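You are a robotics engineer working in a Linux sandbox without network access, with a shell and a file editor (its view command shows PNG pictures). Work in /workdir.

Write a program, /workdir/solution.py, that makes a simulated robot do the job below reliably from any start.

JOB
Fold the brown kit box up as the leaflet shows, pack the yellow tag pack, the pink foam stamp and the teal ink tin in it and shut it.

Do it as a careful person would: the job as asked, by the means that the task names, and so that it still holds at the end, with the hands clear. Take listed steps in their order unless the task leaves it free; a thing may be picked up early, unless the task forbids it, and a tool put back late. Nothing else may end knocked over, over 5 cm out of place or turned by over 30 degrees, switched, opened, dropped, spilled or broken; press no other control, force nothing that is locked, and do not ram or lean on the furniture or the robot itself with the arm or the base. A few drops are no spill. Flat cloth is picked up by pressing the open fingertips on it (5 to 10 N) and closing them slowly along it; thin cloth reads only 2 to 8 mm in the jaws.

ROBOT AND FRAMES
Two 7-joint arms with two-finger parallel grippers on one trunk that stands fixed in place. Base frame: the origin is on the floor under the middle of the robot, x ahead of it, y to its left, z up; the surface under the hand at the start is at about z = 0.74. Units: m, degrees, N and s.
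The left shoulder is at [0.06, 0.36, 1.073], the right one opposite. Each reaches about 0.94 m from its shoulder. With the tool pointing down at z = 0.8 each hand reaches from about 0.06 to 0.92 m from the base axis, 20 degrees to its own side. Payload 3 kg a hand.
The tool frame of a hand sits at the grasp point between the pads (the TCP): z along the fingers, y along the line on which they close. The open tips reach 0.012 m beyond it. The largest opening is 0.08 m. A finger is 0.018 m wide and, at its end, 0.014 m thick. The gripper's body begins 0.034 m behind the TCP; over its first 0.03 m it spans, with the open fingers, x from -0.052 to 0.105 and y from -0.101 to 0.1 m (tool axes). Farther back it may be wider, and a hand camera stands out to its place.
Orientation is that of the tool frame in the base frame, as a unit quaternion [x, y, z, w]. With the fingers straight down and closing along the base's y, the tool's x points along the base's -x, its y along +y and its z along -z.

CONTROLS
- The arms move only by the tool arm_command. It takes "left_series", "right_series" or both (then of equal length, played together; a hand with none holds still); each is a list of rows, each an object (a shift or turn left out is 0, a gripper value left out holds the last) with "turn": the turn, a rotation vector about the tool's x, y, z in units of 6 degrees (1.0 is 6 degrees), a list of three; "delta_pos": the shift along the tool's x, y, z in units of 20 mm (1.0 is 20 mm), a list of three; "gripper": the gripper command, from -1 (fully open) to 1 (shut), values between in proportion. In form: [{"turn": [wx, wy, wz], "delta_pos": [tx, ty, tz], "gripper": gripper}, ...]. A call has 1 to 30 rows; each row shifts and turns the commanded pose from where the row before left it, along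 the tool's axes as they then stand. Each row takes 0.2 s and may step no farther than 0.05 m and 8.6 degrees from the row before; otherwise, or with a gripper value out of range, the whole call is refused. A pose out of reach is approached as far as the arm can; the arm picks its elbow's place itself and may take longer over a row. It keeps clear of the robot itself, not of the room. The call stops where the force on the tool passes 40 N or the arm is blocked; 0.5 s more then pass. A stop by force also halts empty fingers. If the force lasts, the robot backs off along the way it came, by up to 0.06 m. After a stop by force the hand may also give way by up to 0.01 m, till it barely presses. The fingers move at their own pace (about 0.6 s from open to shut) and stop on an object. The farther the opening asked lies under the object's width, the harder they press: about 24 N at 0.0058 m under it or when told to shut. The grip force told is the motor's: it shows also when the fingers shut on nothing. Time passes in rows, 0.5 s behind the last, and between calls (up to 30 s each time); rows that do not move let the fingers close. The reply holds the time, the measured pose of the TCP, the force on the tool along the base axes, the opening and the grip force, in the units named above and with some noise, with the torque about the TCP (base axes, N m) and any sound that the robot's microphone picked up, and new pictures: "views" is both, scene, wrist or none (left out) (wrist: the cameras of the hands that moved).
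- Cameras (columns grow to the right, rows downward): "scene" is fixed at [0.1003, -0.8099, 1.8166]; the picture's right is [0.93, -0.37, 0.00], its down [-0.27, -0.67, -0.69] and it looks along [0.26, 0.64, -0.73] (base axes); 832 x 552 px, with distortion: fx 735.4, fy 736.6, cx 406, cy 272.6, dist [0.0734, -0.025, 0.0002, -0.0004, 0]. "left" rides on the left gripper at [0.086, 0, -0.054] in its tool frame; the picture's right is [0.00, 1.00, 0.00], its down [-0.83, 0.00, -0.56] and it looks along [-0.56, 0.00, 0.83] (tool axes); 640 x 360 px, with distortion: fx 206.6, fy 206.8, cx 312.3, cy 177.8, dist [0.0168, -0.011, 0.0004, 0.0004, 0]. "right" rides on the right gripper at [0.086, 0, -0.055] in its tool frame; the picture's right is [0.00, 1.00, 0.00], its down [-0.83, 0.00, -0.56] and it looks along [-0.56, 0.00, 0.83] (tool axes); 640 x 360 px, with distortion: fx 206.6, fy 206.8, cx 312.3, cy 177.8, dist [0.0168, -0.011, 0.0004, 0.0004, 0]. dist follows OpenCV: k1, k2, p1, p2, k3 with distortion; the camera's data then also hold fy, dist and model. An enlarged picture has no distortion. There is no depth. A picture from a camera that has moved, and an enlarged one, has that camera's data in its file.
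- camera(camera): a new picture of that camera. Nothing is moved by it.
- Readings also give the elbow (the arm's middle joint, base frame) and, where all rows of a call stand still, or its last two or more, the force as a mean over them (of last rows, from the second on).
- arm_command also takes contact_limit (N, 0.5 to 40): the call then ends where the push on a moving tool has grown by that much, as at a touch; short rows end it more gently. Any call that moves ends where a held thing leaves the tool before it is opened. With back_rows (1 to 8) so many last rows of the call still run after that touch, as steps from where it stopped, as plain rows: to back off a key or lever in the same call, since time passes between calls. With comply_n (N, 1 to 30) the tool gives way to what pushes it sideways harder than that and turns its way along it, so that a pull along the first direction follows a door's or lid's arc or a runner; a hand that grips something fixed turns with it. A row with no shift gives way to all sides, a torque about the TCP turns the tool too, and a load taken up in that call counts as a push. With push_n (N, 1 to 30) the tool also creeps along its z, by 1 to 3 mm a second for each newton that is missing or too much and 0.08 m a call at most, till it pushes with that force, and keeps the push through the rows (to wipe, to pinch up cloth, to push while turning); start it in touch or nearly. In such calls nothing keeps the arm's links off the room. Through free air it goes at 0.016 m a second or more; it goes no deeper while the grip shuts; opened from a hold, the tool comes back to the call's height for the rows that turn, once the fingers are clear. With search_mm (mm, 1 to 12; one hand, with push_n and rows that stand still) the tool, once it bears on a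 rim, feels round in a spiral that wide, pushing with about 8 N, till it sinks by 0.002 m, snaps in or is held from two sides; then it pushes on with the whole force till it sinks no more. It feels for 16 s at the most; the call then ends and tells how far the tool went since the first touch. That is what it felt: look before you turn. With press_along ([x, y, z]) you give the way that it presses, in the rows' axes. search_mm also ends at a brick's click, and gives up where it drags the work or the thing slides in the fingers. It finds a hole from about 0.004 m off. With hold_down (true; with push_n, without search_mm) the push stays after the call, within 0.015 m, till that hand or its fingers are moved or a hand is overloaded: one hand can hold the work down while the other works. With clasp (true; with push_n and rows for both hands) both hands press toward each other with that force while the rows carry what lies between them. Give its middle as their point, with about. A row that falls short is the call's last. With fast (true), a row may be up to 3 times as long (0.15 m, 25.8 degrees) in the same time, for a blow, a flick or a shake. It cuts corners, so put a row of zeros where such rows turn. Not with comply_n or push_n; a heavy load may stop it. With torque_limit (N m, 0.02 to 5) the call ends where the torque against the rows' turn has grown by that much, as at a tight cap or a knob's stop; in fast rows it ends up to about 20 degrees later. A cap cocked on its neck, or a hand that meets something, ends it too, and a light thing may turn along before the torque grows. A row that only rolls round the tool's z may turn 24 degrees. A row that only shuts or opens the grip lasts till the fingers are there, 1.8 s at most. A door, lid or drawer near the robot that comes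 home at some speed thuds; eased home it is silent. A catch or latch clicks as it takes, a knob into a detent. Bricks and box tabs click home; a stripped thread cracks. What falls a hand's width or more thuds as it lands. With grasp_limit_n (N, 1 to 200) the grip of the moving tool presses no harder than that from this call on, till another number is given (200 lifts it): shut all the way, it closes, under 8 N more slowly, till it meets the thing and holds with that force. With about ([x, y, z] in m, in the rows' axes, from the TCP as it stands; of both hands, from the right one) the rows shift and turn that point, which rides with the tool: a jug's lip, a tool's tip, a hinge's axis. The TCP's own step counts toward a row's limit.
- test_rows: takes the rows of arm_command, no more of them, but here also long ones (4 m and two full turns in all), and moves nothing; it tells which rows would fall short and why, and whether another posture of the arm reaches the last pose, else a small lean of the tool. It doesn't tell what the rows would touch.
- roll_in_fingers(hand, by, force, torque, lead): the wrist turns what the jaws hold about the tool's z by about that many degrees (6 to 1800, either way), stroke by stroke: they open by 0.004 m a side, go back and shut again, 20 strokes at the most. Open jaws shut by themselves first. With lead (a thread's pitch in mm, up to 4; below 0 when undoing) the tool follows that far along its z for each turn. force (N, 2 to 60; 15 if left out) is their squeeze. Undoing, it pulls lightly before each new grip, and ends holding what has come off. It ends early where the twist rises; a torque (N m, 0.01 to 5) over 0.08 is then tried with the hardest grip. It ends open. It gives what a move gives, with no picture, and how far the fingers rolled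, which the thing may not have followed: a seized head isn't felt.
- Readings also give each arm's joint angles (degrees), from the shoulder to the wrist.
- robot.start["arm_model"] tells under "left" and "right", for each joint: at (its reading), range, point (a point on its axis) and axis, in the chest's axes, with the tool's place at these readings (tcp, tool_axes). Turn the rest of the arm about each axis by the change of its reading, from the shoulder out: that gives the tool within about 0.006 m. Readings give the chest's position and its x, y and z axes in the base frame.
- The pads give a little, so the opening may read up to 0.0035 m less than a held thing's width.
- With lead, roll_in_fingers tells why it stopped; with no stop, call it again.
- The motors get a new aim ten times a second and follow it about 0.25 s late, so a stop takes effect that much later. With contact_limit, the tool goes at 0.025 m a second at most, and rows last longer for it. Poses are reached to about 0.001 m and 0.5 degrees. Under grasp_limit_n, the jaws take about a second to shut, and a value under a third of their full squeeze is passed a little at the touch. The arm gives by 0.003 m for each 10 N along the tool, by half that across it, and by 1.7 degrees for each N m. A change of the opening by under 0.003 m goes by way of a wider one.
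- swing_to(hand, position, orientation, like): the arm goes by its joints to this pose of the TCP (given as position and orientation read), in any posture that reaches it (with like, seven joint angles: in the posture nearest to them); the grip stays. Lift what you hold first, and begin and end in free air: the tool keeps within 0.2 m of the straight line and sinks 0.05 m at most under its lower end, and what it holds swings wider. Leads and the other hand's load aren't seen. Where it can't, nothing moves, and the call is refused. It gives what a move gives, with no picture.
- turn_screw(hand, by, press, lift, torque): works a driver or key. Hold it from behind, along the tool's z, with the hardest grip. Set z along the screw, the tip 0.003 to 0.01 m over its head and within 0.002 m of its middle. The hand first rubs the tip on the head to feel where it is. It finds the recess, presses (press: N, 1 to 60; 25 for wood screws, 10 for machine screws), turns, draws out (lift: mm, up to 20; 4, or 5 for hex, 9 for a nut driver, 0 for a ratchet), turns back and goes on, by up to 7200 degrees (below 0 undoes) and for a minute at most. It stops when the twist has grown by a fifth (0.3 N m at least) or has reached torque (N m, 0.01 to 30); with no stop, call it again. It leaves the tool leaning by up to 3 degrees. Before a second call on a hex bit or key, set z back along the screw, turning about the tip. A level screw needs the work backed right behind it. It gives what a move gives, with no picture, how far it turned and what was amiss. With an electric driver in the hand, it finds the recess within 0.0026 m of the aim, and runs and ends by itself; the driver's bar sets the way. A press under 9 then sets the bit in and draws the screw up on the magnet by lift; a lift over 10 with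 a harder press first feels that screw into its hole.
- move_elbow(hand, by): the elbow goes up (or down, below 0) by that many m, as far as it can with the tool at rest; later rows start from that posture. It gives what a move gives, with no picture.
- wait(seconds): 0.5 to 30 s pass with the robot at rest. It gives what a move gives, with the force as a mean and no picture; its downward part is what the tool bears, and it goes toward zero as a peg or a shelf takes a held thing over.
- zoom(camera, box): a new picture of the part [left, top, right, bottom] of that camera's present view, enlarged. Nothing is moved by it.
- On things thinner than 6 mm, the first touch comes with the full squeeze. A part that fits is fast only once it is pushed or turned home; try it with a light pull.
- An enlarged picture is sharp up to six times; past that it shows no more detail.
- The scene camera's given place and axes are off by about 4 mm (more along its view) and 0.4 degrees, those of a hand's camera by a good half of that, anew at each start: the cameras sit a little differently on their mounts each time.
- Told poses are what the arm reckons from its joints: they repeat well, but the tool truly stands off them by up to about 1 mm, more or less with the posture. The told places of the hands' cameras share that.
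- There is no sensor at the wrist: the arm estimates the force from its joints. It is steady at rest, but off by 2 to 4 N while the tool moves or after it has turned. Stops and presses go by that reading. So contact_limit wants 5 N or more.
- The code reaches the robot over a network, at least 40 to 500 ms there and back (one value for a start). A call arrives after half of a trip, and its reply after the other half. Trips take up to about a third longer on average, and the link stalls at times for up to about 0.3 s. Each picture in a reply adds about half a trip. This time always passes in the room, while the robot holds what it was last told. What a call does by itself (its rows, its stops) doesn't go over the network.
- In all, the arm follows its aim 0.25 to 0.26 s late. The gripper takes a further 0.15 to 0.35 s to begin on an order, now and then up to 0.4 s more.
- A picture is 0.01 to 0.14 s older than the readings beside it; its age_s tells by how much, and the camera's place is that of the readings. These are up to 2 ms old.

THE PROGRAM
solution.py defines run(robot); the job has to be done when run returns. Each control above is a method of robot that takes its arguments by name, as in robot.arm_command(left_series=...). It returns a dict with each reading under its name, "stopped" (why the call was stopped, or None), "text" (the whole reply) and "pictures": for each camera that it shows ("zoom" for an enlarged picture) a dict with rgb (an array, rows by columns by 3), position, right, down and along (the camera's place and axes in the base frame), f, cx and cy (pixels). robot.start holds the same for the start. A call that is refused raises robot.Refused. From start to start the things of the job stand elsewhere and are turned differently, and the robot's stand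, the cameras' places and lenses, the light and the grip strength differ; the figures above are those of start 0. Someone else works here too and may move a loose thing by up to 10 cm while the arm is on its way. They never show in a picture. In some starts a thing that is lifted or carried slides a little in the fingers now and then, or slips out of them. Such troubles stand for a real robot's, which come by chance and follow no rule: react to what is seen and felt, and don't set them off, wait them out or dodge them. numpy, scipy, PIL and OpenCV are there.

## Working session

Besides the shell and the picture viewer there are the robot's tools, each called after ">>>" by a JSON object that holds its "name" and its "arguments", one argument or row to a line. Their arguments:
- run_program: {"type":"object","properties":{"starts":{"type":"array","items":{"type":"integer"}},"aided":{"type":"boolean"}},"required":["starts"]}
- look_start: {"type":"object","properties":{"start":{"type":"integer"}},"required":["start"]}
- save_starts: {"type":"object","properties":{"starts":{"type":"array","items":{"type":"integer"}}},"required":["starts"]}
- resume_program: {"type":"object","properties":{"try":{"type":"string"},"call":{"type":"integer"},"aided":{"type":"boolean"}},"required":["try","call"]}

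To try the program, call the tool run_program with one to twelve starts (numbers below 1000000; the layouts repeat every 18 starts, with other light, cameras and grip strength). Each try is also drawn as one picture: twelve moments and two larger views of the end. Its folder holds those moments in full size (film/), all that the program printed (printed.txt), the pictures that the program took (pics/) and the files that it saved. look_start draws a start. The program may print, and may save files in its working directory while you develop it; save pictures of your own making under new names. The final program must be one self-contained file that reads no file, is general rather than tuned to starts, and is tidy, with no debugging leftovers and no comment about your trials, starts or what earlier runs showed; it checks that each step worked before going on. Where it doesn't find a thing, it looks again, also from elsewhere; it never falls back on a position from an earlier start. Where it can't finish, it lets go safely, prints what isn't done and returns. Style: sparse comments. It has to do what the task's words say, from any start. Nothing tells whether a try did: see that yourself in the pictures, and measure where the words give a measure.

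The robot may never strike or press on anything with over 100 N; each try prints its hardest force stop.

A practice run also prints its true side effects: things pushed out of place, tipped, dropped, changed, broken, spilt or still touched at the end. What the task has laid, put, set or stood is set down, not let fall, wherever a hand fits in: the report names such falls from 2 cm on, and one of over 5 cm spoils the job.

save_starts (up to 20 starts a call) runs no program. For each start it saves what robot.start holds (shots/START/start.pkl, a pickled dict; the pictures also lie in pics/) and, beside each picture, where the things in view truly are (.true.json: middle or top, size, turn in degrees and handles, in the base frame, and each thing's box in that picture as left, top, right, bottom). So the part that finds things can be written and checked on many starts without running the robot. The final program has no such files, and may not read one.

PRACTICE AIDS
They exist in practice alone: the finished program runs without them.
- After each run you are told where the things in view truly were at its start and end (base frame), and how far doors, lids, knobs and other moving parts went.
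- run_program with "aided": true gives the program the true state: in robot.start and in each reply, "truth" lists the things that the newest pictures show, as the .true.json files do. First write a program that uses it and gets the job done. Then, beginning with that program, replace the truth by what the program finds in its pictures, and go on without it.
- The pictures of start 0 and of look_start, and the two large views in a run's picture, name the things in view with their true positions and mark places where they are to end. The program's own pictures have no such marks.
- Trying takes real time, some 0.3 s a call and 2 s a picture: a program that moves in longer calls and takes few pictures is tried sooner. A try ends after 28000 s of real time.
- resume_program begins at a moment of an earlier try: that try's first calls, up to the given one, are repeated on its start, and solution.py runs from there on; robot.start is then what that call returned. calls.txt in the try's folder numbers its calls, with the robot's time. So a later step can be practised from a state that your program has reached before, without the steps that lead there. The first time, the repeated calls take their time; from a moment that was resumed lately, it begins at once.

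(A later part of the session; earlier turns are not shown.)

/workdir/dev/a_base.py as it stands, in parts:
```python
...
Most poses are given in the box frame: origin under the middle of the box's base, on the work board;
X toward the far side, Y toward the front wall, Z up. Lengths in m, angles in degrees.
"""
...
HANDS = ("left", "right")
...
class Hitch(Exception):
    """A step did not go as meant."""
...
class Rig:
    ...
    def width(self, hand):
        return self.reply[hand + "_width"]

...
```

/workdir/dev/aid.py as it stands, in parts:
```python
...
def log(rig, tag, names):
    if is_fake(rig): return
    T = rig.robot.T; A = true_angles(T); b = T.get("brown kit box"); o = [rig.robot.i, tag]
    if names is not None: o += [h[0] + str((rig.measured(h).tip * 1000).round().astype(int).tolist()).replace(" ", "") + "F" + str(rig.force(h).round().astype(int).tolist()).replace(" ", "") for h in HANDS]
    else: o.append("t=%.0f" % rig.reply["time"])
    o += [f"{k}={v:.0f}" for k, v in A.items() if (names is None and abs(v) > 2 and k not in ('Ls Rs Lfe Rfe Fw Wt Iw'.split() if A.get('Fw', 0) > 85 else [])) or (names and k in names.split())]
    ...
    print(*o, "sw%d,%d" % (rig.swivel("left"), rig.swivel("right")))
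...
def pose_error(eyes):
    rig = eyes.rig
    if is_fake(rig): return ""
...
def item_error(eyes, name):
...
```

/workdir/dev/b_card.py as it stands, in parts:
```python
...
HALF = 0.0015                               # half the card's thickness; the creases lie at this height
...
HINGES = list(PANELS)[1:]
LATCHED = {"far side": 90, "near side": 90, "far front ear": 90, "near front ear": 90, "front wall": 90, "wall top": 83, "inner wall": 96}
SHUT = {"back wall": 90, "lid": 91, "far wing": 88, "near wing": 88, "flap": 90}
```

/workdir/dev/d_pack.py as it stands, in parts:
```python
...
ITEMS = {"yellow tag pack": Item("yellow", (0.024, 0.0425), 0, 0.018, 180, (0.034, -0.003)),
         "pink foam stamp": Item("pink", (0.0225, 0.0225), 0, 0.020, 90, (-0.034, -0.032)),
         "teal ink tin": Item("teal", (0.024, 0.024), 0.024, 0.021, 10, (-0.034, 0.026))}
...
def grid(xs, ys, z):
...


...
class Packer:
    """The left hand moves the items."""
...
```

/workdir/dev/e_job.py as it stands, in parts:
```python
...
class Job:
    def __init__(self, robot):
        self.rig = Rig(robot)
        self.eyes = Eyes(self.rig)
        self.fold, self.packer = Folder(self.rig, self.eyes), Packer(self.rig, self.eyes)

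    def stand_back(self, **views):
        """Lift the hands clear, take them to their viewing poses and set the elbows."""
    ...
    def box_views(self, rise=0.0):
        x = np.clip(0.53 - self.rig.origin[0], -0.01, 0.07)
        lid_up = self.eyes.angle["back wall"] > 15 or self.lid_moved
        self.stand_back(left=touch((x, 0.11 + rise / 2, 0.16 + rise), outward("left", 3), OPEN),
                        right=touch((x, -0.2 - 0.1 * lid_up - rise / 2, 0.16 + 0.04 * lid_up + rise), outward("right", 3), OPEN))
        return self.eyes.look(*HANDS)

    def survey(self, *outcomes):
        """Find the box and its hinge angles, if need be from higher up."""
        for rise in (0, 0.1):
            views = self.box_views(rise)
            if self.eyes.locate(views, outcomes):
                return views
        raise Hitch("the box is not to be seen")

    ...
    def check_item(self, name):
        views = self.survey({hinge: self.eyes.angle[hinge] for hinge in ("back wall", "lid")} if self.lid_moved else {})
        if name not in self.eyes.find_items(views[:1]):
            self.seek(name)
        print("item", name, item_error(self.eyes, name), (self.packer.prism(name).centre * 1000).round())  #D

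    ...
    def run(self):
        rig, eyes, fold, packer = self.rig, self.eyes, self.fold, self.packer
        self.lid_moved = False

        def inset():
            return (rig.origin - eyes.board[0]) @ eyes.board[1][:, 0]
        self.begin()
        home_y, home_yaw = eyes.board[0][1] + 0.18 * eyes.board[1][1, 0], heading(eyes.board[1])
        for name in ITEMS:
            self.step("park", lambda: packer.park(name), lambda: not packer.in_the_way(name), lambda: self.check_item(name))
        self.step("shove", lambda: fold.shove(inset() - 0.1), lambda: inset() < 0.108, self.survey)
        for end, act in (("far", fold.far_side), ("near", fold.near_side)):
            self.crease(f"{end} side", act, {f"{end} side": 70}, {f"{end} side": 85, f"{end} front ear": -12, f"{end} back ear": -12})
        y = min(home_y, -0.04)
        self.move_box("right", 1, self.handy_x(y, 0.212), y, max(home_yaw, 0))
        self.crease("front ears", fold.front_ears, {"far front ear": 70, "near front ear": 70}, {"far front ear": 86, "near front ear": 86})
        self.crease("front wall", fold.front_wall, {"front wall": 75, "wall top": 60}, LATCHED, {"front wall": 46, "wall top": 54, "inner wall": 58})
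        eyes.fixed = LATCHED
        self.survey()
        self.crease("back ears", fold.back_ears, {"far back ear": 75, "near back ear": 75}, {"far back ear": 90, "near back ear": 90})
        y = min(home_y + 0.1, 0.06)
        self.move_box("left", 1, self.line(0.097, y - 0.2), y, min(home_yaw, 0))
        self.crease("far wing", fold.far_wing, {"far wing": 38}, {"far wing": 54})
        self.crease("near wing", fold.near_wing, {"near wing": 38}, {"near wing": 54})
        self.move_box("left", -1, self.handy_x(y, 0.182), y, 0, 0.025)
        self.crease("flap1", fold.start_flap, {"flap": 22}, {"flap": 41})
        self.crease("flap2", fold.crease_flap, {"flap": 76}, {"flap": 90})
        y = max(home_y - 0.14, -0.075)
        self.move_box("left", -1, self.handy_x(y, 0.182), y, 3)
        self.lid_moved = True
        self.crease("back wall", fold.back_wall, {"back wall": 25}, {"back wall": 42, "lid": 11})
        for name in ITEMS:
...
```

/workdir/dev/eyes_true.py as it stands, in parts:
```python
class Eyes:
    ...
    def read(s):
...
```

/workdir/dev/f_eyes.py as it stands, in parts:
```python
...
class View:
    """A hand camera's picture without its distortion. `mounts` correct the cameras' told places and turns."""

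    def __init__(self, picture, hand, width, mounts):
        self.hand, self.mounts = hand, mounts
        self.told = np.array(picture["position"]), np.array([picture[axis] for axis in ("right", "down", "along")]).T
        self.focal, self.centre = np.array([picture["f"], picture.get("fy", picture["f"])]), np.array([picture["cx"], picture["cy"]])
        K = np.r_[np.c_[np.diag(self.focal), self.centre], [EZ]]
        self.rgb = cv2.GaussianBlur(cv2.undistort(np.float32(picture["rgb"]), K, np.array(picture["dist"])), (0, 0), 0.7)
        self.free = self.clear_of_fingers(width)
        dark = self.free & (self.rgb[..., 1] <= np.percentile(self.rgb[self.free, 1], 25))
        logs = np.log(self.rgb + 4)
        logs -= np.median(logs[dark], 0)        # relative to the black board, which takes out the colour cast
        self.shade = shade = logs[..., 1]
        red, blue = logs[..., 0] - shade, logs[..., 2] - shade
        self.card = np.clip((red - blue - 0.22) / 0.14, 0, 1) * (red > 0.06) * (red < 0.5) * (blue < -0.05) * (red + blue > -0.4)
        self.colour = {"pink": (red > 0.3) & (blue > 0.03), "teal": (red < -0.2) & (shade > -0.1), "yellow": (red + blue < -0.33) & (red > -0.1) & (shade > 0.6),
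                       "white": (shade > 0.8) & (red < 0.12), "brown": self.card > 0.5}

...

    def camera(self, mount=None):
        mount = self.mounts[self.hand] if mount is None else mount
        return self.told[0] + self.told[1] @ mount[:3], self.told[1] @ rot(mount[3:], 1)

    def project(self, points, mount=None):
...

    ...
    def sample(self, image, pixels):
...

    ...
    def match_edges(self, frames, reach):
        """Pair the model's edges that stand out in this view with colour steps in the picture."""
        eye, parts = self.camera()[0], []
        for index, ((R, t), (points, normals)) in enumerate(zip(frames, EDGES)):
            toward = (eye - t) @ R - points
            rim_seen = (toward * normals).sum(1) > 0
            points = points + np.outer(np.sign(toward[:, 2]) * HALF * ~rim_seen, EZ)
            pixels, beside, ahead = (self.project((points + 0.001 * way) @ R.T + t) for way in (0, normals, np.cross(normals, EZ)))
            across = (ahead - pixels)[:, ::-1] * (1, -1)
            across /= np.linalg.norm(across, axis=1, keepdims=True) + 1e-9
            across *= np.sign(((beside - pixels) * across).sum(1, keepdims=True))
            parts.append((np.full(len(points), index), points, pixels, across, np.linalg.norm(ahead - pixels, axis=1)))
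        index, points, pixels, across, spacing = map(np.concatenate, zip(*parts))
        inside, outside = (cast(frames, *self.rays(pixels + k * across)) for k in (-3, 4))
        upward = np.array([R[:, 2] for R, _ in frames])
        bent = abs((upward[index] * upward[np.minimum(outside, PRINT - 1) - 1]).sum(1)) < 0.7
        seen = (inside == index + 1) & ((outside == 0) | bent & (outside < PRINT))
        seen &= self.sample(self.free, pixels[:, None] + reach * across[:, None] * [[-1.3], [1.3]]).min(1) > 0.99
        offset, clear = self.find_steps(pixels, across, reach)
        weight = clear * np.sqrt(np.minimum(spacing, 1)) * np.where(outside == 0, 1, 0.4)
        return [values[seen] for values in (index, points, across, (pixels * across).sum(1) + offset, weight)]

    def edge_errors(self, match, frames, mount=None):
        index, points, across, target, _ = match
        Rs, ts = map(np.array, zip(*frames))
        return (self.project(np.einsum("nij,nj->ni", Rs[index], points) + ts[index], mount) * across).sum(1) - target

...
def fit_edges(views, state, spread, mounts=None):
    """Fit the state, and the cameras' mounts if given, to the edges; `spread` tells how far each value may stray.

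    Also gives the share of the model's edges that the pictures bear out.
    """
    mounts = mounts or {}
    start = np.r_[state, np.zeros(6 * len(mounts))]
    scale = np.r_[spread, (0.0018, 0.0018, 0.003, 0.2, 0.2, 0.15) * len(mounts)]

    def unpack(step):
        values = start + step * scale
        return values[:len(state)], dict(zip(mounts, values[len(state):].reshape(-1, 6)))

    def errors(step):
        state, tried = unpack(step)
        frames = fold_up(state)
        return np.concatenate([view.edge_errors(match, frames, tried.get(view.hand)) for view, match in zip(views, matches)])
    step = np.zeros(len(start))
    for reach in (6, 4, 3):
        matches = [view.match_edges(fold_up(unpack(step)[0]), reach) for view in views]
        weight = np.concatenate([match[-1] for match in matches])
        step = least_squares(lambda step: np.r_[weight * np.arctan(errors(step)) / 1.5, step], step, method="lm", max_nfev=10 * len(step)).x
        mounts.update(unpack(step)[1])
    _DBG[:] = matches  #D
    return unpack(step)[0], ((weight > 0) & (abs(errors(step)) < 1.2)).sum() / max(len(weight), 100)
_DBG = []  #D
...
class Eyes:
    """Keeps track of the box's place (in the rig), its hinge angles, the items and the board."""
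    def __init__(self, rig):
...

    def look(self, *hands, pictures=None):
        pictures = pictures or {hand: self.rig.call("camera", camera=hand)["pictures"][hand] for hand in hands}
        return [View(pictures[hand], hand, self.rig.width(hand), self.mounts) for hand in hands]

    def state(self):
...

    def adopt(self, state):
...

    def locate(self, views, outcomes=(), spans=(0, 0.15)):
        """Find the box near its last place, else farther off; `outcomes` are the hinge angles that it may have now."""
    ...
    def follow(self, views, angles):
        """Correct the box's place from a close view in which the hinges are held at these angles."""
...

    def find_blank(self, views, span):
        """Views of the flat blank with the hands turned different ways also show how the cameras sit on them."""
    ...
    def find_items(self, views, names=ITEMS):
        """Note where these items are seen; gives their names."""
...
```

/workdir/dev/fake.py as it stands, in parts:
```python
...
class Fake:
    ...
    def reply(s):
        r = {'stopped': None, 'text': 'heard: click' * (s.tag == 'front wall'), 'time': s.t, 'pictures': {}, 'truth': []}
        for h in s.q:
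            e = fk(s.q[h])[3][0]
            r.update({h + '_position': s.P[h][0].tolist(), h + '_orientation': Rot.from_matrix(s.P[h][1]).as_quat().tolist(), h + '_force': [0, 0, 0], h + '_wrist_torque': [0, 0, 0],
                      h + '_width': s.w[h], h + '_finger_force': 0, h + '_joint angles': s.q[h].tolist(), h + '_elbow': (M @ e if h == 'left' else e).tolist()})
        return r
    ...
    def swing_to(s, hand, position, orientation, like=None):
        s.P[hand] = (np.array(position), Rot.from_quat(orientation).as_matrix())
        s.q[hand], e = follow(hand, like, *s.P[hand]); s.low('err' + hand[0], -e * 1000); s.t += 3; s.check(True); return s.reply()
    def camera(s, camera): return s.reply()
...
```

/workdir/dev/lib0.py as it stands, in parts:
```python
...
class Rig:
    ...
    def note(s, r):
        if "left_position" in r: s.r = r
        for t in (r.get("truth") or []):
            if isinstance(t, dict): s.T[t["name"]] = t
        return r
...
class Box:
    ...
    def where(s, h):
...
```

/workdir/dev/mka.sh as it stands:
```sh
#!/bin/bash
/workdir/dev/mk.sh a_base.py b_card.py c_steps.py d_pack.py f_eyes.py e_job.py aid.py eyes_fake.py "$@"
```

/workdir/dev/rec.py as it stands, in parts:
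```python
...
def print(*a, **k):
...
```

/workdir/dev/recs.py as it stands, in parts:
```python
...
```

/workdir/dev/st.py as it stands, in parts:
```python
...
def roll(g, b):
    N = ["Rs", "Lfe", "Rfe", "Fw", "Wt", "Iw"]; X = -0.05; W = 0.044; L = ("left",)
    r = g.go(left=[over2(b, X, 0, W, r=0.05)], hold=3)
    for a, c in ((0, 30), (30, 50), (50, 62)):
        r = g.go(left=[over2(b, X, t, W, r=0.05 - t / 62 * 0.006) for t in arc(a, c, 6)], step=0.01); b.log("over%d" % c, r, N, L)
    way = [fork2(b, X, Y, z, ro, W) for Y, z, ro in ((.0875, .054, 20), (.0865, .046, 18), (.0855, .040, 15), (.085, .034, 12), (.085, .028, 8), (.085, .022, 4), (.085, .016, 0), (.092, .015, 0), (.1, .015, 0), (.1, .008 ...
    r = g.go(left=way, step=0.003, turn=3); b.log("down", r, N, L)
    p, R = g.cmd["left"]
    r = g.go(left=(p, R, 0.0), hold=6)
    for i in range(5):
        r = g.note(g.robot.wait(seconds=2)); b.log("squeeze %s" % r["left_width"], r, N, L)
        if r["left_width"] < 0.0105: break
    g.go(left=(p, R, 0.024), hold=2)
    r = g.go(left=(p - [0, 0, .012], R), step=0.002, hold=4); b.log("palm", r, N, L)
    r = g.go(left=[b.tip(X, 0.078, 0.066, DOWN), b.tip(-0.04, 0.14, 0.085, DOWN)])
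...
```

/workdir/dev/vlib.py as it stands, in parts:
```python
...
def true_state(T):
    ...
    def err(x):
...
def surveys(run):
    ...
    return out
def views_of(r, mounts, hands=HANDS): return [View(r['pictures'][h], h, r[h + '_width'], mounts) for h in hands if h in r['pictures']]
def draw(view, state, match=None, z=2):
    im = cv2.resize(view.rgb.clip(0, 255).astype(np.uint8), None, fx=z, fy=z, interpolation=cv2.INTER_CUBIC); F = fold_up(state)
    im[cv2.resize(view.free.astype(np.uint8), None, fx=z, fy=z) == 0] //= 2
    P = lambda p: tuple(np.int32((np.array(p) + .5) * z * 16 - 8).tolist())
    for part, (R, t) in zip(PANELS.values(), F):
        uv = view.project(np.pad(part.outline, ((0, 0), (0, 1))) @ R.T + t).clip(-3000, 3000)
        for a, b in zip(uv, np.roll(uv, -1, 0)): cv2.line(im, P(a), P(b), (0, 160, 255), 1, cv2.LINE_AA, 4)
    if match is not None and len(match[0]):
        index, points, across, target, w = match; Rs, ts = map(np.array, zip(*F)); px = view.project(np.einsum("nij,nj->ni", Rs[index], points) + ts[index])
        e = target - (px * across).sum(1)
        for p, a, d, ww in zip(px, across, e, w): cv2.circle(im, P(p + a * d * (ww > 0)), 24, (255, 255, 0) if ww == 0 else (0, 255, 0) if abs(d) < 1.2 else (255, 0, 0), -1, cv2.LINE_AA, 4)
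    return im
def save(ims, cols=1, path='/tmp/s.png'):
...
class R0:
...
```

```bash
cd /workdir/dev
python3 - <<'E'
s=open('e_job.py').read()
s=s.replace('''            views = self.box_views(rise)
            if self.eyes.locate(views, outcomes):
                return views
''','''            self.views = self.box_views(rise)
            if self.eyes.locate(self.views, outcomes):
                return
''').replace("        views = self.survey({","        self.survey({").replace("self.eyes.find_items(views[:1])","self.eyes.find_items(self.views[:1])").replace('''        eyes.fixed = LATCHED
        self.survey()
''','''        eyes.fixed = LATCHED
        eyes.locate(self.views)
''').replace("        self.lid_moved = False\n","").replace('''Packer(self.rig, self.eyes)
''','''Packer(self.rig, self.eyes)
        self.views, self.lid_moved = [], False
''')
open('e_job.py','w').write(s)
s=open('fake.py').read()
s=s.replace("h + '_finger_force': 0,","h + '_finger_force': 20 * (s.w[h] == .045),").replace("s.q[hand], e = follow(hand, like, *s.P[hand])","s.q[hand], e = follow(hand, like or s.q[hand], *s.P[hand])")
open('fake.py','w').write(s)
E
cat > vb.py <<'E'
from vlib import *
import os
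OUT = {"far side": [{"far side": 85, "far front ear": -12, "far back ear": -12}], "near side": [{"near side": 85, "near front ear": -12, "near back ear": -12}], "front ears": [{"far front ear": 86, "near front ear": 86}],
       "front wall": [LATCHED, {"front wall": 46, "wall top": 54, "inner wall": 58}], "back ears": [{"far back ear": 90, "near back ear": 90}], "far wing": [{"far wing": 54}], "near wing": [{"near wing": 54}],
       "flap1": [{"flap": 41}], "flap2": [{"flap": 90}], "back wall": [{"back wall": 42, "lid": 11}], "shut": [SHUT, {"back wall": 70, "lid": 40}], "pack": [{"back wall": 42, "lid": 11}]}
ORDER = list(OUT)
for run in sys.argv[1:]:
    S = surveys(run); rig = R0(); eyes = Eyes(rig); rig.robot = type('x', (), {'T': {}})()
    V = views_of(S[0][2], eyes.mounts); eyes.find_blank(V, .2); eyes.find_blank(V + views_of(S[1][2], eyes.mounts), 0); rig.robot.T = S[1][3]; print('==', run, pose_error(eyes)); prev = None
    for i, tag, r, T in S[2:]:
        if tag is None: continue
        rig.robot.T = T; V = views_of(r, eyes.mounts); t0 = time.time()
        if tag == 'ramp':
            eyes.follow(V, {**SHUT, 'lid': 66}); print(i, tag, pose_error(eyes))
        elif tag in ('pack', 'park'):
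            if r['left_width'] > .052:
                seen = eyes.find_items(V); k = min(ITEMS, key=lambda k: np.linalg.norm(np.subtract(T[k]['centre'], r['left_position']))); print('   hover %.2f' % r['left_position'][2], k[:4], item_error(eyes, k) if k in seen else eyes.scores)
            continue
        elif len(V) == 2:
            out = OUT.get(tag[:-1], [])
            if tag in ('carry>', 'shove>'): eyes.adopt(np.r_[true_state(T)[:3] + (.004, -.004, 2), eyes.state()[3:]])
            o = ''
            if prev and out and tag != 'pack>':   # as if the step had failed
                keep = eyes.state(); eyes.locate(prev[0], out, (0,)); rig.robot.T = prev[1]; o = '   || failed: ' + pose_error(eyes); eyes.adopt(keep); rig.robot.T = T
            ok = eyes.locate(V, out)
            if tag == 'front wall>' and eyes.angle['front wall'] > 75: print('   ', pose_error(eyes)); eyes.fixed = LATCHED; eyes.locate(V)
            if tag == 'pack>': seen = eyes.find_items(V[:1]); o = ' ' + ' '.join(k[0] + ':' + item_error(eyes, k) for k in seen)
            print(i, tag, '' if ok else 'NOT FOUND', pose_error(eyes), o); prev = V, T
        if os.environ.get('SHOW') == str(i): save([draw(v, eyes.state(), mm) for v, mm in zip(V, _DBG)])
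E
export OMP_NUM_THREADS=1; (python3 vb.py 052_start8 > /tmp/a.txt 2>&1 & python3 vb.py 052_start14 052_start16 > /tmp/b.txt 2>&1; wait); cat /tmp/a.txt /tmp/b.txt
```

```text
== 052_start8 sup0.90 err0.7,-0.6,0.2 
   hover 0.86 teal sc0.87 err0,-1,2
   hover 0.79 teal sc0.81 err0,-1,2
20 park>  sup0.88 err0.5,-0.2,0.2  
29 shove>  sup0.83 err-0.5,-1.2,0.0  
40 far side>  sup0.74 err-0.6,-1.4,0.0     || failed: sup0.86 err-0.5,-1.2,0.0 
49 near side>  sup0.77 err-0.5,-1.3,0.0     || failed: sup0.72 err-0.6,-1.4,-0.0 
63 carry>  sup0.76 err-0.5,-1.1,0.1  
83 front ears>  sup0.63 err-0.5,1.5,0.0     || failed: sup0.78 err-0.5,-1.1,0.1 
    sup0.67 err-0.7,-1.1,-0.0 
111 front wall>  sup0.60 err-0.5,-1.0,-0.1     || failed: sup0.71 err-0.4,-0.9,0.0 
129 back ears>  sup0.54 err-2.2,-0.5,0.4     || failed: sup0.61 err-0.5,-0.9,-0.1 
141 carry>  sup0.60 err-1.0,-0.8,0.2  
155 far wing>  sup0.57 err-1.1,-0.8,0.2     || failed: sup0.59 err-1.2,-0.7,0.3 
166 near wing>  sup0.58 err-1.4,-0.8,0.2     || failed: sup0.57 err-1.1,-0.8,0.3 
183 flap1>  sup0.57 err-1.4,-1.1,0.3 Fl:42~37    || failed: sup0.58 err-1.4,-0.8,0.2 
197 flap2>  sup0.64 err-0.7,-0.1,0.2     || failed: sup0.58 err-1.4,-1.1,0.3 Fl:42~37
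209 carry>  sup0.56 err-1.4,-0.3,0.1  
226 back wall>  sup0.71 err-1.0,-0.7,0.4     || failed: sup0.57 err-1.4,-0.2,0.1 
   hover 0.86 yell sc0.62 err-0,-2,0
   hover 0.79 yell sc0.68 err-0,-2,0
242 pack>  sup0.62 err-0.9,-0.1,0.4   y:sc0.67 err1,-6,-1
   hover 0.86 pink sc0.85 err-0,-2,1
   hover 0.79 pink sc0.87 err-0,-2,1
258 pack>  sup0.67 err-1.2,-0.6,0.5   p:sc0.65 err-0,-4,-1 y:sc0.67 err1,-5,-1
   hover 0.86 teal sc0.88 err-0,-0,0
   hover 0.79 teal sc0.85 err-0,-0,0
270 pack>  sup0.68 err-1.4,-0.7,0.4   p:sc0.70 err-1,-7,1 y:sc0.66 err1,-8,-1
   hover 0.86 teal sc0.87 err-0,-1,0
   hover 0.79 teal sc0.81 err-0,-1,0
286 pack>  sup0.72 err-0.5,-0.3,0.3   p:sc0.66 err-1,-4,1 y:sc0.68 err1,-7,-1 t:sc0.65 err0,-6,-3
298 ramp sup0.44 err-3.0,-4.8,-1.1 Bw:90~42 Lid:65~11 Lw:88~53 Rw:88~53
308 shut>  sup0.70 err-1.4,-0.6,0.2 Fl:92~75    || failed: sup0.71 err-0.7,-0.2,0.1 
== 052_start14 sup0.92 err-1.8,-0.6,-0.0 
13 shove>  sup0.74 err0.7,1.1,-0.1  
24 far side>  sup0.74 err0.6,0.9,-0.0     || failed: sup0.74 err0.7,1.1,-0.1 
33 near side>  sup0.71 err0.8,-1.5,-0.1     || failed: sup0.72 err0.4,0.9,0.0 
48 carry>  sup0.74 err0.9,1.1,-0.1  
68 front ears>  sup0.65 err0.1,-1.8,0.0     || failed: sup0.74 err0.9,-1.9,-0.1 
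    sup0.70 err1.2,-1.9,-0.2 Wt:82~95 Lfe:90~82
96 front wall>  sup0.57 err1.9,0.3,-0.4     || failed: sup0.67 err0.6,-1.8,-0.0 Fw:-0~86 Wt:0~95 Iw:0~96 Lfe:83~89 Rfe:85~94
114 back ears>  sup0.50 err-1.2,0.5,0.3 Rbe:91~85    || failed: sup0.59 err1.7,0.4,-0.3 
127 carry>  sup0.58 err1.3,0.6,-0.2 Rbe:91~86 
141 far wing>  sup0.55 err1.3,0.7,-0.1 Lw:54~9 Rbe:91~86    || failed: sup0.48 err1.3,0.6,-0.2 Rbe:91~86
152 near wing>  sup0.55 err0.9,0.9,0.1 Lw:54~9 Rbe:91~86    || failed: sup0.55 err1.2,0.8,-0.1 Lw:54~9 Rbe:91~86
169 flap1>  sup0.52 err0.9,1.5,-0.0 Fl:41~99 Lw:53~9 Rbe:91~86    || failed: sup0.54 err0.8,0.9,0.1 Lw:54~9 Rbe:91~86
183 flap2>  sup0.52 err0.6,0.2,0.3 Fl:91~99 Lw:53~9 Rbe:91~86    || failed: sup0.49 err0.9,1.5,-0.0 Fl:41~99 Lw:53~9 Rbe:91~86
195 carry> NOT FOUND sup0.48 err3.6,-4.3,2.0 Fl:91~99 Lw:53~9 Rbe:91~86 
212 back wall>  sup0.54 err0.3,2.0,0.2 Fl:91~99 Lw:53~9 Rbe:91~86    || failed: sup0.12 err3.6,-4.3,2.0 Fl:91~99 Lw:53~9 Rbe:91~86
   hover 0.86 yell sc0.62 err0,1,1
   hover 0.79 yell sc0.66 err0,-1,-1
228 pack>  sup0.54 err0.4,1.6,0.2 Fl:91~99 Lw:53~9 Rbe:91~86  y:sc0.55 err1,-2,-1
   hover 0.86 pink sc0.81 err0,1,2
   hover 0.79 pink sc0.86 err0,1,0
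244 pack>  sup0.58 err0.5,1.4,0.0 Fl:91~99 Lw:53~9 Rbe:91~86  p:sc0.50 err0,-4,-3 y:sc0.57 err1,-3,-1
   hover 0.86 teal sc0.82 err1,1,-4
   hover 0.79 teal sc0.79 err1,0,-4
260 pack>  sup0.59 err0.4,1.6,-0.0 Fl:91~99 Lw:53~9 Rbe:91~86  t:sc0.55 err0,-4,-3 p:sc0.49 err0,-2,-3 y:sc0.56 err1,-2,-1
272 ramp sup0.58 err1.0,2.5,-1.3 Rbe:91~86
282 shut>  sup0.71 err-0.8,0.5,0.1 Rbe:91~86    || failed: sup0.54 err-0.5,2.2,-0.7 Bw:42~23 Lid:11~35 Fl:91~82 Lw:53~39 Rw:56~78 Rbe:91~86
== 052_start16 sup0.92 err0.3,-1.9,-0.1 
   hover 0.87 yell sc0.62 err-1,0,0
   hover 0.79 yell sc0.60 err-0,0,-2
21 park>  sup0.91 err0.2,-1.8,-0.2  
31 shove>  sup0.74 err0.5,-0.6,0.2  
42 far side>  sup0.69 err0.5,-0.5,0.2     || failed: sup0.74 err0.5,-0.7,0.1 
51 near side>  sup0.64 err0.2,-0.3,0.2     || failed: sup0.70 err0.5,-0.5,0.2 
65 carry>  sup0.65 err0.4,-0.3,0.1  
85 front ears>  sup0.59 err0.2,-0.6,0.2     || failed: sup0.64 err0.4,-0.3,0.1 
    sup0.55 err-0.8,0.5,0.5 
113 front wall>  sup0.52 err-0.3,-0.2,0.4     || failed: sup0.58 err-0.1,-0.4,0.3 
131 back ears>  sup0.58 err-0.1,-0.2,0.2     || failed: sup0.54 err-0.4,-0.2,0.4 
143 carry>  sup0.56 err-0.1,0.2,0.2  
157 far wing>  sup0.55 err-0.1,-0.0,0.4     || failed: sup0.56 err-0.2,0.0,0.2 
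168 near wing>  sup0.52 err-0.2,0.6,0.4     || failed: sup0.56 err-0.2,0.1,0.4 
185 flap1>  sup0.52 err-0.2,0.1,0.4     || failed: sup0.53 err-0.2,0.5,0.4 
199 flap2>  sup0.54 err0.7,-0.1,0.3 Fl:90~99    || failed: sup0.54 err-0.4,0.2,0.5 Fl:42~36
211 carry>  sup0.55 err0.2,-0.1,0.1 Fl:90~99 
228 back wall>  sup0.58 err-0.3,0.2,-0.1 Fl:89~99    || failed: sup0.54 err0.2,-0.1,0.1 Fl:90~99
   hover 0.86 yell sc0.60 err-1,0,1
   hover 0.79 yell sc0.65 err-0,-1,-1
244 pack>  sup0.68 err-0.5,-0.4,-0.1 Fl:89~99  y:sc0.59 err1,-6,1
   hover 0.86 pink sc0.69 err-0,-0,2
   hover 0.79 pink sc0.69 err-1,-0,4
261 pack>  sup0.66 err-0.5,0.4,-0.1 Fl:89~99  p:sc0.64 err-2,-5,1 y:sc0.60 err0,-6,-1
   hover 0.86 teal sc0.86 err-3,1,4
   hover 0.79 teal sc0.61 err-4,1,4
277 pack>  sup0.65 err-0.2,0.1,-0.1 Fl:89~99  t:sc0.64 err-0,-6,-3 p:sc0.58 err-1,-5,-3 y:sc0.59 err-0,-6,0
289 ramp sup0.61 err-0.7,0.5,-0.5 
299 shut>  sup0.66 err-1.2,-0.3,0.4     || failed: sup0.67 err-0.6,0.1,-0.2 Bw:42~23 Lid:11~37 Fl:89~80 Lw:52~64
```

```bash
cd /workdir/dev
cat > t.py <<'E'
from vlib import *
S = surveys(sys.argv[1]); rig = R0(); eyes = Eyes(rig)
V = views_of(S[0][2], eyes.mounts); eyes.find_blank(V, .2); eyes.find_blank(V + views_of(S[1][2], eyes.mounts), 0)
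i, tag, r, T = [x for x in S if x[0] == int(sys.argv[2])][0]; V = views_of(r, eyes.mounts); st = true_state(T)
s, sup = fit_edges(V, st, np.r_[.003, .003, 1, np.full(14, .05)]); print(sup, (s - st)[:3])
ims = [draw(v, s, m, 3)[:, 360:1560] for v, m in zip(V, _DBG)]
save([im[:960, 100:1100] for im in ims], 2); save([np.uint8(np.dstack([v.card] * 3) * 255) for v in V], 2, '/tmp/s1.png')
E
python3 t.py 052_start14 169
```

```text
0.536118363794604 [-0.0002  0.0008 -0.0059]Traceback (most recent call last):
  File "/workdir/dev/t.py", line 6, in <module>
    ims = [draw(v, s, m, 3)[:, 360:1560] for v, m in zip(V, _DBG)]
                                                            ^^^^
NameError: name '_DBG' is not defined
```

View /tmp/s.png

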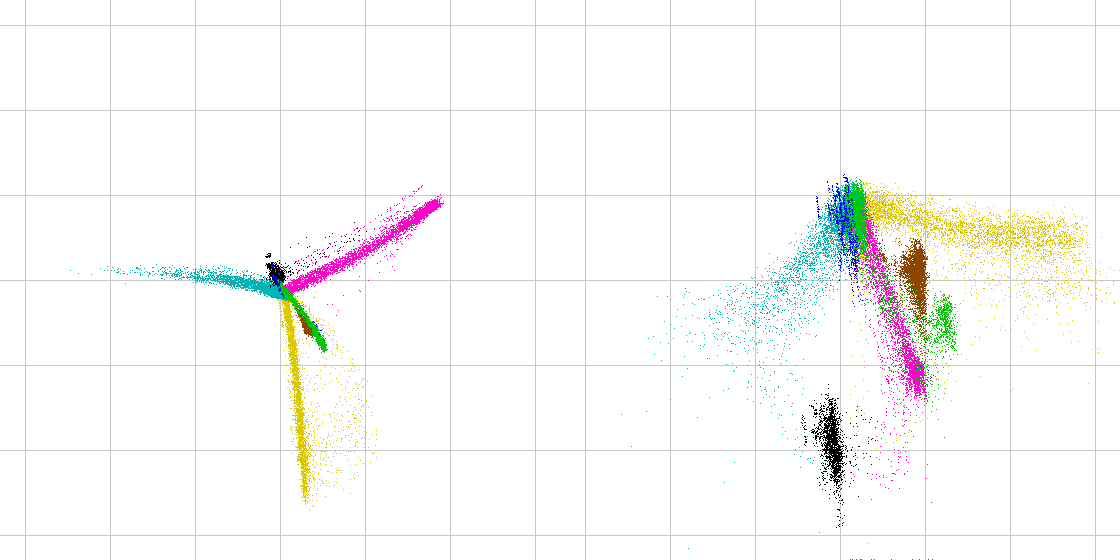

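View /tmp/s1.png

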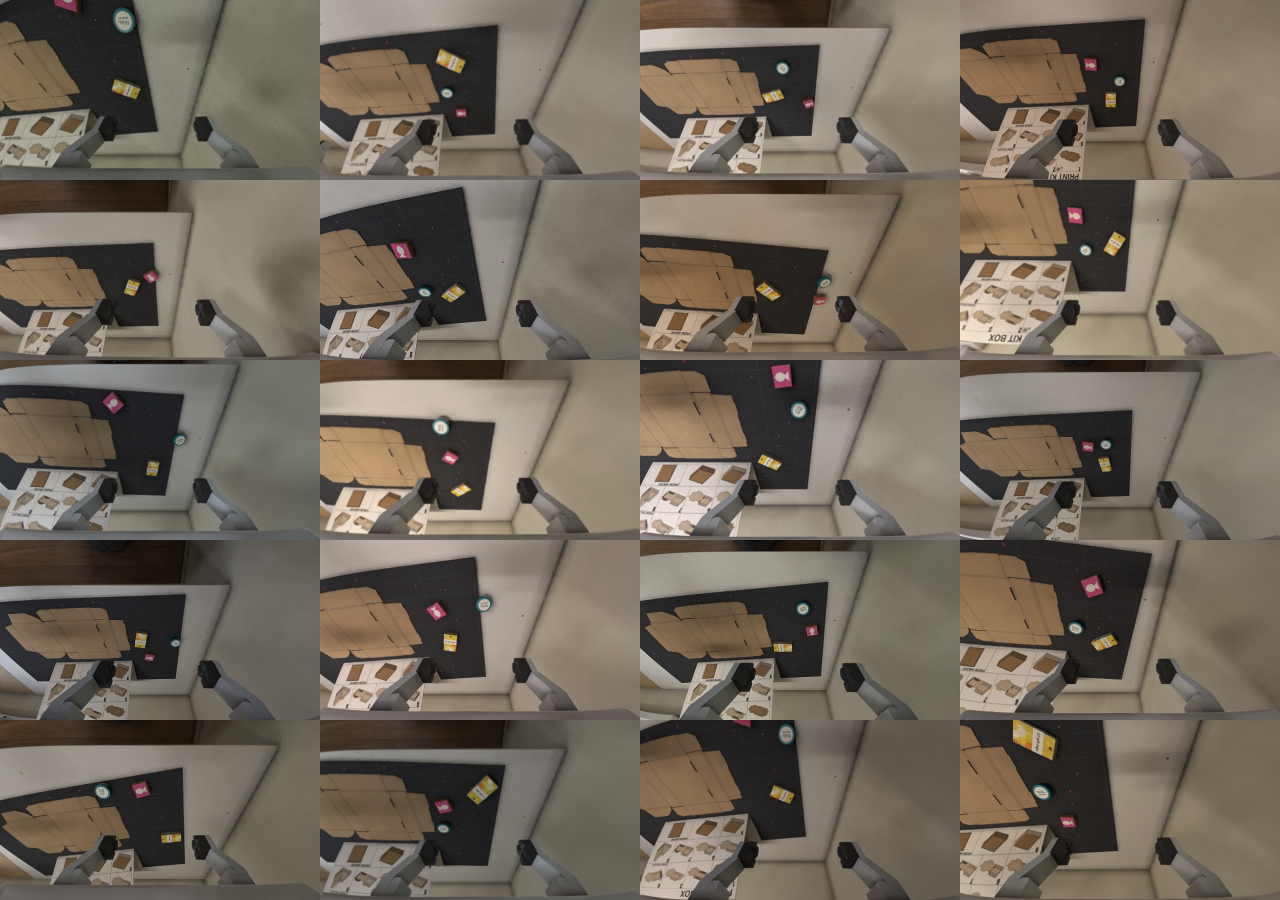

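```bash
cd /workdir/dev; sed -i 's/_DBG/DBG/g' f_eyes.py t.py vb.py; python3 t.py 052_start14 169 && python3 -c "
import cv2,numpy as np
a=cv2.imread('/tmp/s.png');b=cv2.imread('/tmp/s1.png');a=cv2.resize(a,None,fx=.8,fy=.8,interpolation=cv2.INTER_AREA);b=cv2.resize(b,(a.shape[1],450));cv2.imwrite('/tmp/s.png',np.vstack([a,b]))"
```

```text
0.536118363794604 [-0.0002  0.0008 -0.0059]
```

View /tmp/s.png

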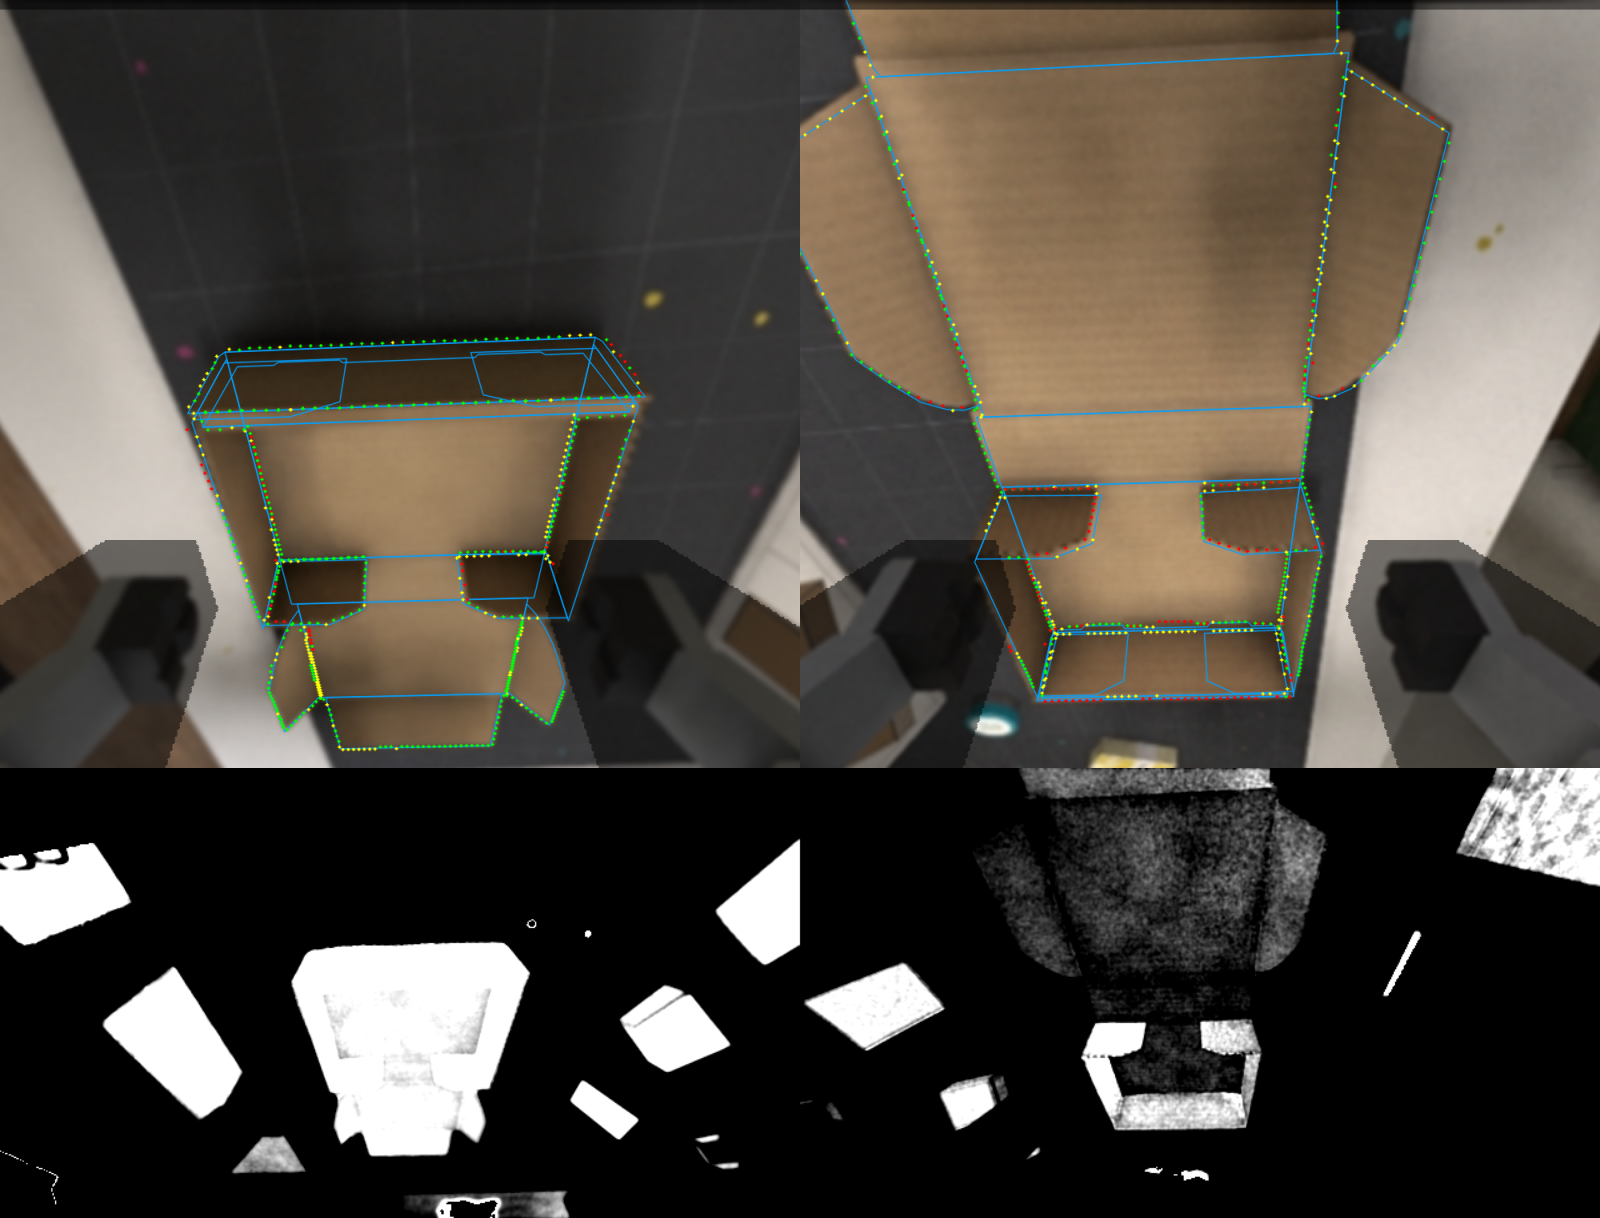

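```bash
cd /workdir/dev
python3 - <<'E'
s=open('f_eyes.py').read()
s=s.replace('''        dark = self.free & (self.rgb[..., 1] <= np.percentile(self.rgb[self.free, 1], 25))
        logs = np.log(self.rgb + 4)
        logs -= np.median(logs[dark], 0)        # relative to the black board, which takes out the colour cast
''','''        logs = np.log(self.rgb + 4) - self.board_colour(origin)
''')
s=s.replace("def __init__(self, picture, hand, width, mounts):","def __init__(self, picture, hand, width, mounts, origin):")
s=s.replace('''    def camera(self, mount=None):''','''    def board_colour(self, origin):
        """The black board takes out the colour cast: it is the least brown of what is dark round the box."""
        spots = self.project(origin + grid(np.arange(-0.12, 0.2, 0.008), np.arange(-0.4, 0.55, 0.008), 0))
        logs = np.log(self.sample(cv2.blur(self.rgb, (7, 7)), spots)[self.sample(self.free, spots) > 0.99] + 4)
        if len(logs) < 50:
            raise Hitch("the board is out of view")
        logs = logs[logs[:, 1] < np.percentile(logs[:, 1], 10) + 0.35]
        brown = logs[:, 0] - logs[:, 2]
        return np.median(logs[brown < np.percentile(brown, 15) + 0.1], 0)

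    def camera(self, mount=None):''')
s=s.replace("self.rig.width(hand), self.mounts)","self.rig.width(hand), self.mounts, self.rig.origin)")
s=s.replace("np.sign(toward[:, 2]) * HALF * ~rim_seen","np.sign(toward[:, 2]) * HALF * np.where(rim_seen, -np.clip(1.5 * normals @ R[2], 0, 1), 1)")
s=s.replace("(pixels * across).sum(1) + offset, weight)]","(pixels * across).sum(1) + offset, outside == 0, weight)]").replace("index, points, across, target, _ = match","index, points, across, target = match[:4]")
s=s.replace("        weight = np.concatenate([match[-1] for match in matches])\n","        outer, weight = (np.concatenate([match[k] for match in matches]) for k in (4, 5))\n")
s=s.replace("((weight > 0) & (abs(errors(step)) < 1.2)).sum() / max(len(weight), 100)","(outer & (weight > 0) & (abs(errors(step)) < 1.5)).sum() / max(outer.sum(), 60)")
open('f_eyes.py','w').write(s)
s=open('vlib.py').read()
s=s.replace("def views_of(r, mounts, hands=HANDS): return [View(r['pictures'][h], h, r[h + '_width'], mounts)","def views_of(r, mounts, hands=HANDS, o=(.6, 0, .746)): return [View(r['pictures'][h], h, r[h + '_width'], mounts, np.array(o))").replace("index, points, across, target, w = match","index, points, across, target, _, w = match")
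open('vlib.py','w').write(s)
s=open('vb.py').read()
s=s.replace("rig.robot.T = T; V = views_of(r, eyes.mounts)","rig.robot.T = T; V = views_of(r, eyes.mounts, o=rig.origin)").replace("o = '   || failed: ' + pose_error(eyes)","o = '   || failed: ' + re.sub(' err.*? ', ' ', pose_error(eyes))").replace("import os","import os, re").replace("            if r['left_width'] > .052:","            if r['left_width'] > .052 and os.environ.get('H'):")
open('vb.py','w').write(s)
E
export OMP_NUM_THREADS=1; (python3 vb.py 052_start8 051_start11 > /tmp/a.txt 2>&1 & python3 vb.py 052_start14 052_start16 > /tmp/b.txt 2>&1; wait); cat /tmp/a.txt /tmp/b.txt | sed 's/ [pyt]:sc[^ ]* err[^ ]*//g'
```

```text
== 052_start8 sup0.91 err0.7,-0.6,0.2 
20 park>  sup0.89 err0.5,-0.3,0.2  
29 shove>  sup0.84 err-0.5,-1.2,0.0  
40 far side>  sup0.79 err-0.6,-1.3,0.0     || failed: sup0.84 
49 near side>  sup0.79 err-0.5,-1.3,0.1     || failed: sup0.79 
63 carry>  sup0.83 err-0.5,-1.1,0.1  
83 front ears>  sup0.68 err-0.5,-1.0,0.0     || failed: sup0.82 
    sup0.76 err-0.6,-1.0,-0.1 Wt:83~72
111 front wall>  sup0.72 err-1.4,-1.0,0.1     || failed: sup0.81 
129 back ears>  sup0.71 err-0.9,-0.8,0.0     || failed: sup0.70 
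141 carry>  sup0.75 err-0.8,-0.9,0.2  
155 far wing>  sup0.68 err-0.5,-1.0,0.0     || failed: sup0.74 
166 near wing>  sup0.72 err-0.7,-1.0,-0.0     || failed: sup0.67 
183 flap1>  sup0.71 err-0.7,-1.3,0.1 Fl:42~37    || failed: sup0.73 
197 flap2>  sup0.73 err-0.4,-0.0,0.0 Fl:92~99    || failed: sup0.72 Fl:42~37
209 carry>  sup0.56 err-0.6,6.3,-0.1 Fl:92~99 
226 back wall>  sup0.77 err-0.5,-0.6,0.1 Fl:92~99    || failed: sup0.57 Fl:92~99
242 pack>  sup0.67 err-0.3,-0.1,0.0 Fl:92~99 
258 pack>  sup0.75 err-0.5,-0.4,0.0 Fl:92~99 
270 pack>  sup0.81 err-0.6,-0.6,0.0 Fl:92~99 
286 pack>  sup0.81 err-0.2,-0.1,0.1 Fl:92~99 
298 ramp sup0.63 err-0.8,-1.0,-0.8 
308 shut>  sup0.68 err-0.6,-1.2,-0.1     || failed: sup0.64 Bw:42~24 Lid:11~38
== 051_start11 sup0.91 err1.8,-0.9,0.0 
14 shove>  sup0.79 err1.2,-1.9,-0.1  
25 far side>  sup0.71 err1.2,-2.1,0.0     || failed: sup0.78 
34 near side>  sup0.75 err0.8,-1.7,-0.1     || failed: sup0.72 
54 front ears>  sup0.63 err0.8,1.9,0.1     || failed: sup0.78 
    sup0.75 err1.0,-1.2,-0.1 Wt:82~89 Rfe:90~83
83 front wall>  sup0.68 err0.5,-0.8,0.1     || failed: sup0.75 Wt:1~7
101 back ears>  sup0.71 err0.4,-0.6,0.0     || failed: sup0.71 
112 carry>  sup0.72 err0.5,-1.0,0.1  
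126 far wing>  sup0.69 err0.5,-0.9,0.0     || failed: sup0.64 
139 near wing>  sup0.70 err0.5,-1.0,-0.1     || failed: sup0.69 
158 flap1>  sup0.66 err0.4,2.3,0.0     || failed: sup0.72 
172 flap2>  sup0.64 err1.4,0.6,-0.1     || failed: sup0.70 
189 back wall>  sup0.66 err0.3,0.4,-0.3     || failed: sup0.64 
205 pack>  sup0.64 err0.4,0.4,-0.2  
221 pack>  sup0.68 err0.4,0.3,-0.3  
237 pack>  sup0.74 err0.4,0.2,-0.2  
248 ramp sup0.54 err0.9,-1.2,-1.0 
258 shut>  sup0.74 err1.3,-1.3,-0.1     || failed: sup0.52 Bw:42~25 Lid:11~35 Fl:93~75 Lw:53~63
== 052_start14 sup0.91 err-1.7,-0.5,0.0 
13 shove>  sup0.78 err0.7,1.1,-0.1  
24 far side>  sup0.76 err0.6,0.9,-0.1     || failed: sup0.76 
33 near side>  sup0.74 err0.9,-1.5,-0.1     || failed: sup0.77 
48 carry>  sup0.76 err0.9,1.1,-0.1  
68 front ears>  sup0.75 err0.2,1.2,-0.0     || failed: sup0.77 
    sup0.74 err1.1,-1.8,-0.2 Wt:82~94 Lfe:90~84
96 front wall>  sup0.75 err0.3,0.3,-0.0     || failed: sup0.78 
114 back ears>  sup0.76 err0.2,0.3,0.0 Rbe:91~85    || failed: sup0.73 
127 carry>  sup0.72 err0.3,0.5,0.1 Rbe:91~85 
141 far wing>  sup0.63 err-0.1,-1.2,0.0 Rbe:91~85    || failed: sup0.72 Rbe:91~85
152 near wing>  sup0.67 err0.4,0.4,-0.1 Rbe:91~85    || failed: sup0.66 Rbe:91~85
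169 flap1>  sup0.73 err0.8,0.7,-0.2 Rbe:91~85    || failed: sup0.63 Rbe:91~85
183 flap2>  sup0.72 err1.0,0.2,-0.1 Fl:91~96 Rbe:91~85    || failed: sup0.71 Rbe:91~85
195 carry>  sup0.70 err0.6,-0.5,-0.1 Fl:91~96 Rbe:91~85 
212 back wall>  sup0.78 err0.9,2.0,-0.4 Rbe:91~85    || failed: sup0.68 Fl:91~96 Rbe:91~85
228 pack>  sup0.76 err0.9,1.6,-0.4 Rbe:91~85 
244 pack>  sup0.79 err1.0,1.5,-0.4 Rbe:91~85 
260 pack>  sup0.76 err1.0,1.9,-0.4 Rbe:91~85 
272 ramp sup0.62 err1.0,2.6,-1.6 Rbe:91~85
282 shut>  sup0.65 err0.3,0.5,-0.1 Rbe:91~85    || failed: sup0.62 Bw:42~26 Lid:11~32 Fl:91~84 Lw:53~48 Rbe:91~85
== 052_start16 sup0.92 err0.3,-1.9,-0.1 
21 park>  sup0.93 err0.2,-1.9,-0.2  
31 shove>  sup0.76 err0.5,-0.7,0.2  
42 far side>  sup0.73 err0.5,-0.5,0.2     || failed: sup0.75 
51 near side>  sup0.73 err0.2,-0.4,0.2     || failed: sup0.74 
65 carry>  sup0.74 err0.4,-0.4,0.1  
85 front ears>  sup0.71 err0.3,-0.7,0.2     || failed: sup0.74 
    sup0.63 err0.4,1.2,0.3 Wt:80~92 Iw:99~93
113 front wall>  sup0.63 err-1.3,0.3,0.7     || failed: sup0.73 
131 back ears>  sup0.65 err-0.7,0.0,0.3     || failed: sup0.64 
143 carry>  sup0.67 err-0.6,0.3,0.4  
157 far wing>  sup0.70 err-0.4,-0.1,0.5     || failed: sup0.67 
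168 near wing>  sup0.69 err-0.7,0.6,0.5     || failed: sup0.70 
185 flap1>  sup0.68 err-0.6,0.3,0.5     || failed: sup0.72 
199 flap2>  sup0.64 err0.1,-0.1,0.4 Fl:90~100    || failed: sup0.70 Fl:42~37
211 carry>  sup0.64 err-0.2,-0.1,0.3 Fl:90~100 
228 back wall>  sup0.57 err-0.4,1.7,-0.2 Fl:89~100    || failed: sup0.65 Fl:90~100
244 pack>  sup0.65 err-0.5,-0.2,-0.2 Fl:89~100 
261 pack>  sup0.67 err-0.5,0.6,-0.1 Fl:89~100 
277 pack>  sup0.68 err-0.2,0.2,-0.1 Fl:89~100 
289 ramp sup0.73 err-0.7,0.5,-0.6 
299 shut>  sup0.51 err-0.7,-0.5,0.0     || failed: sup0.61 Bw:42~24 Lid:11~40
```

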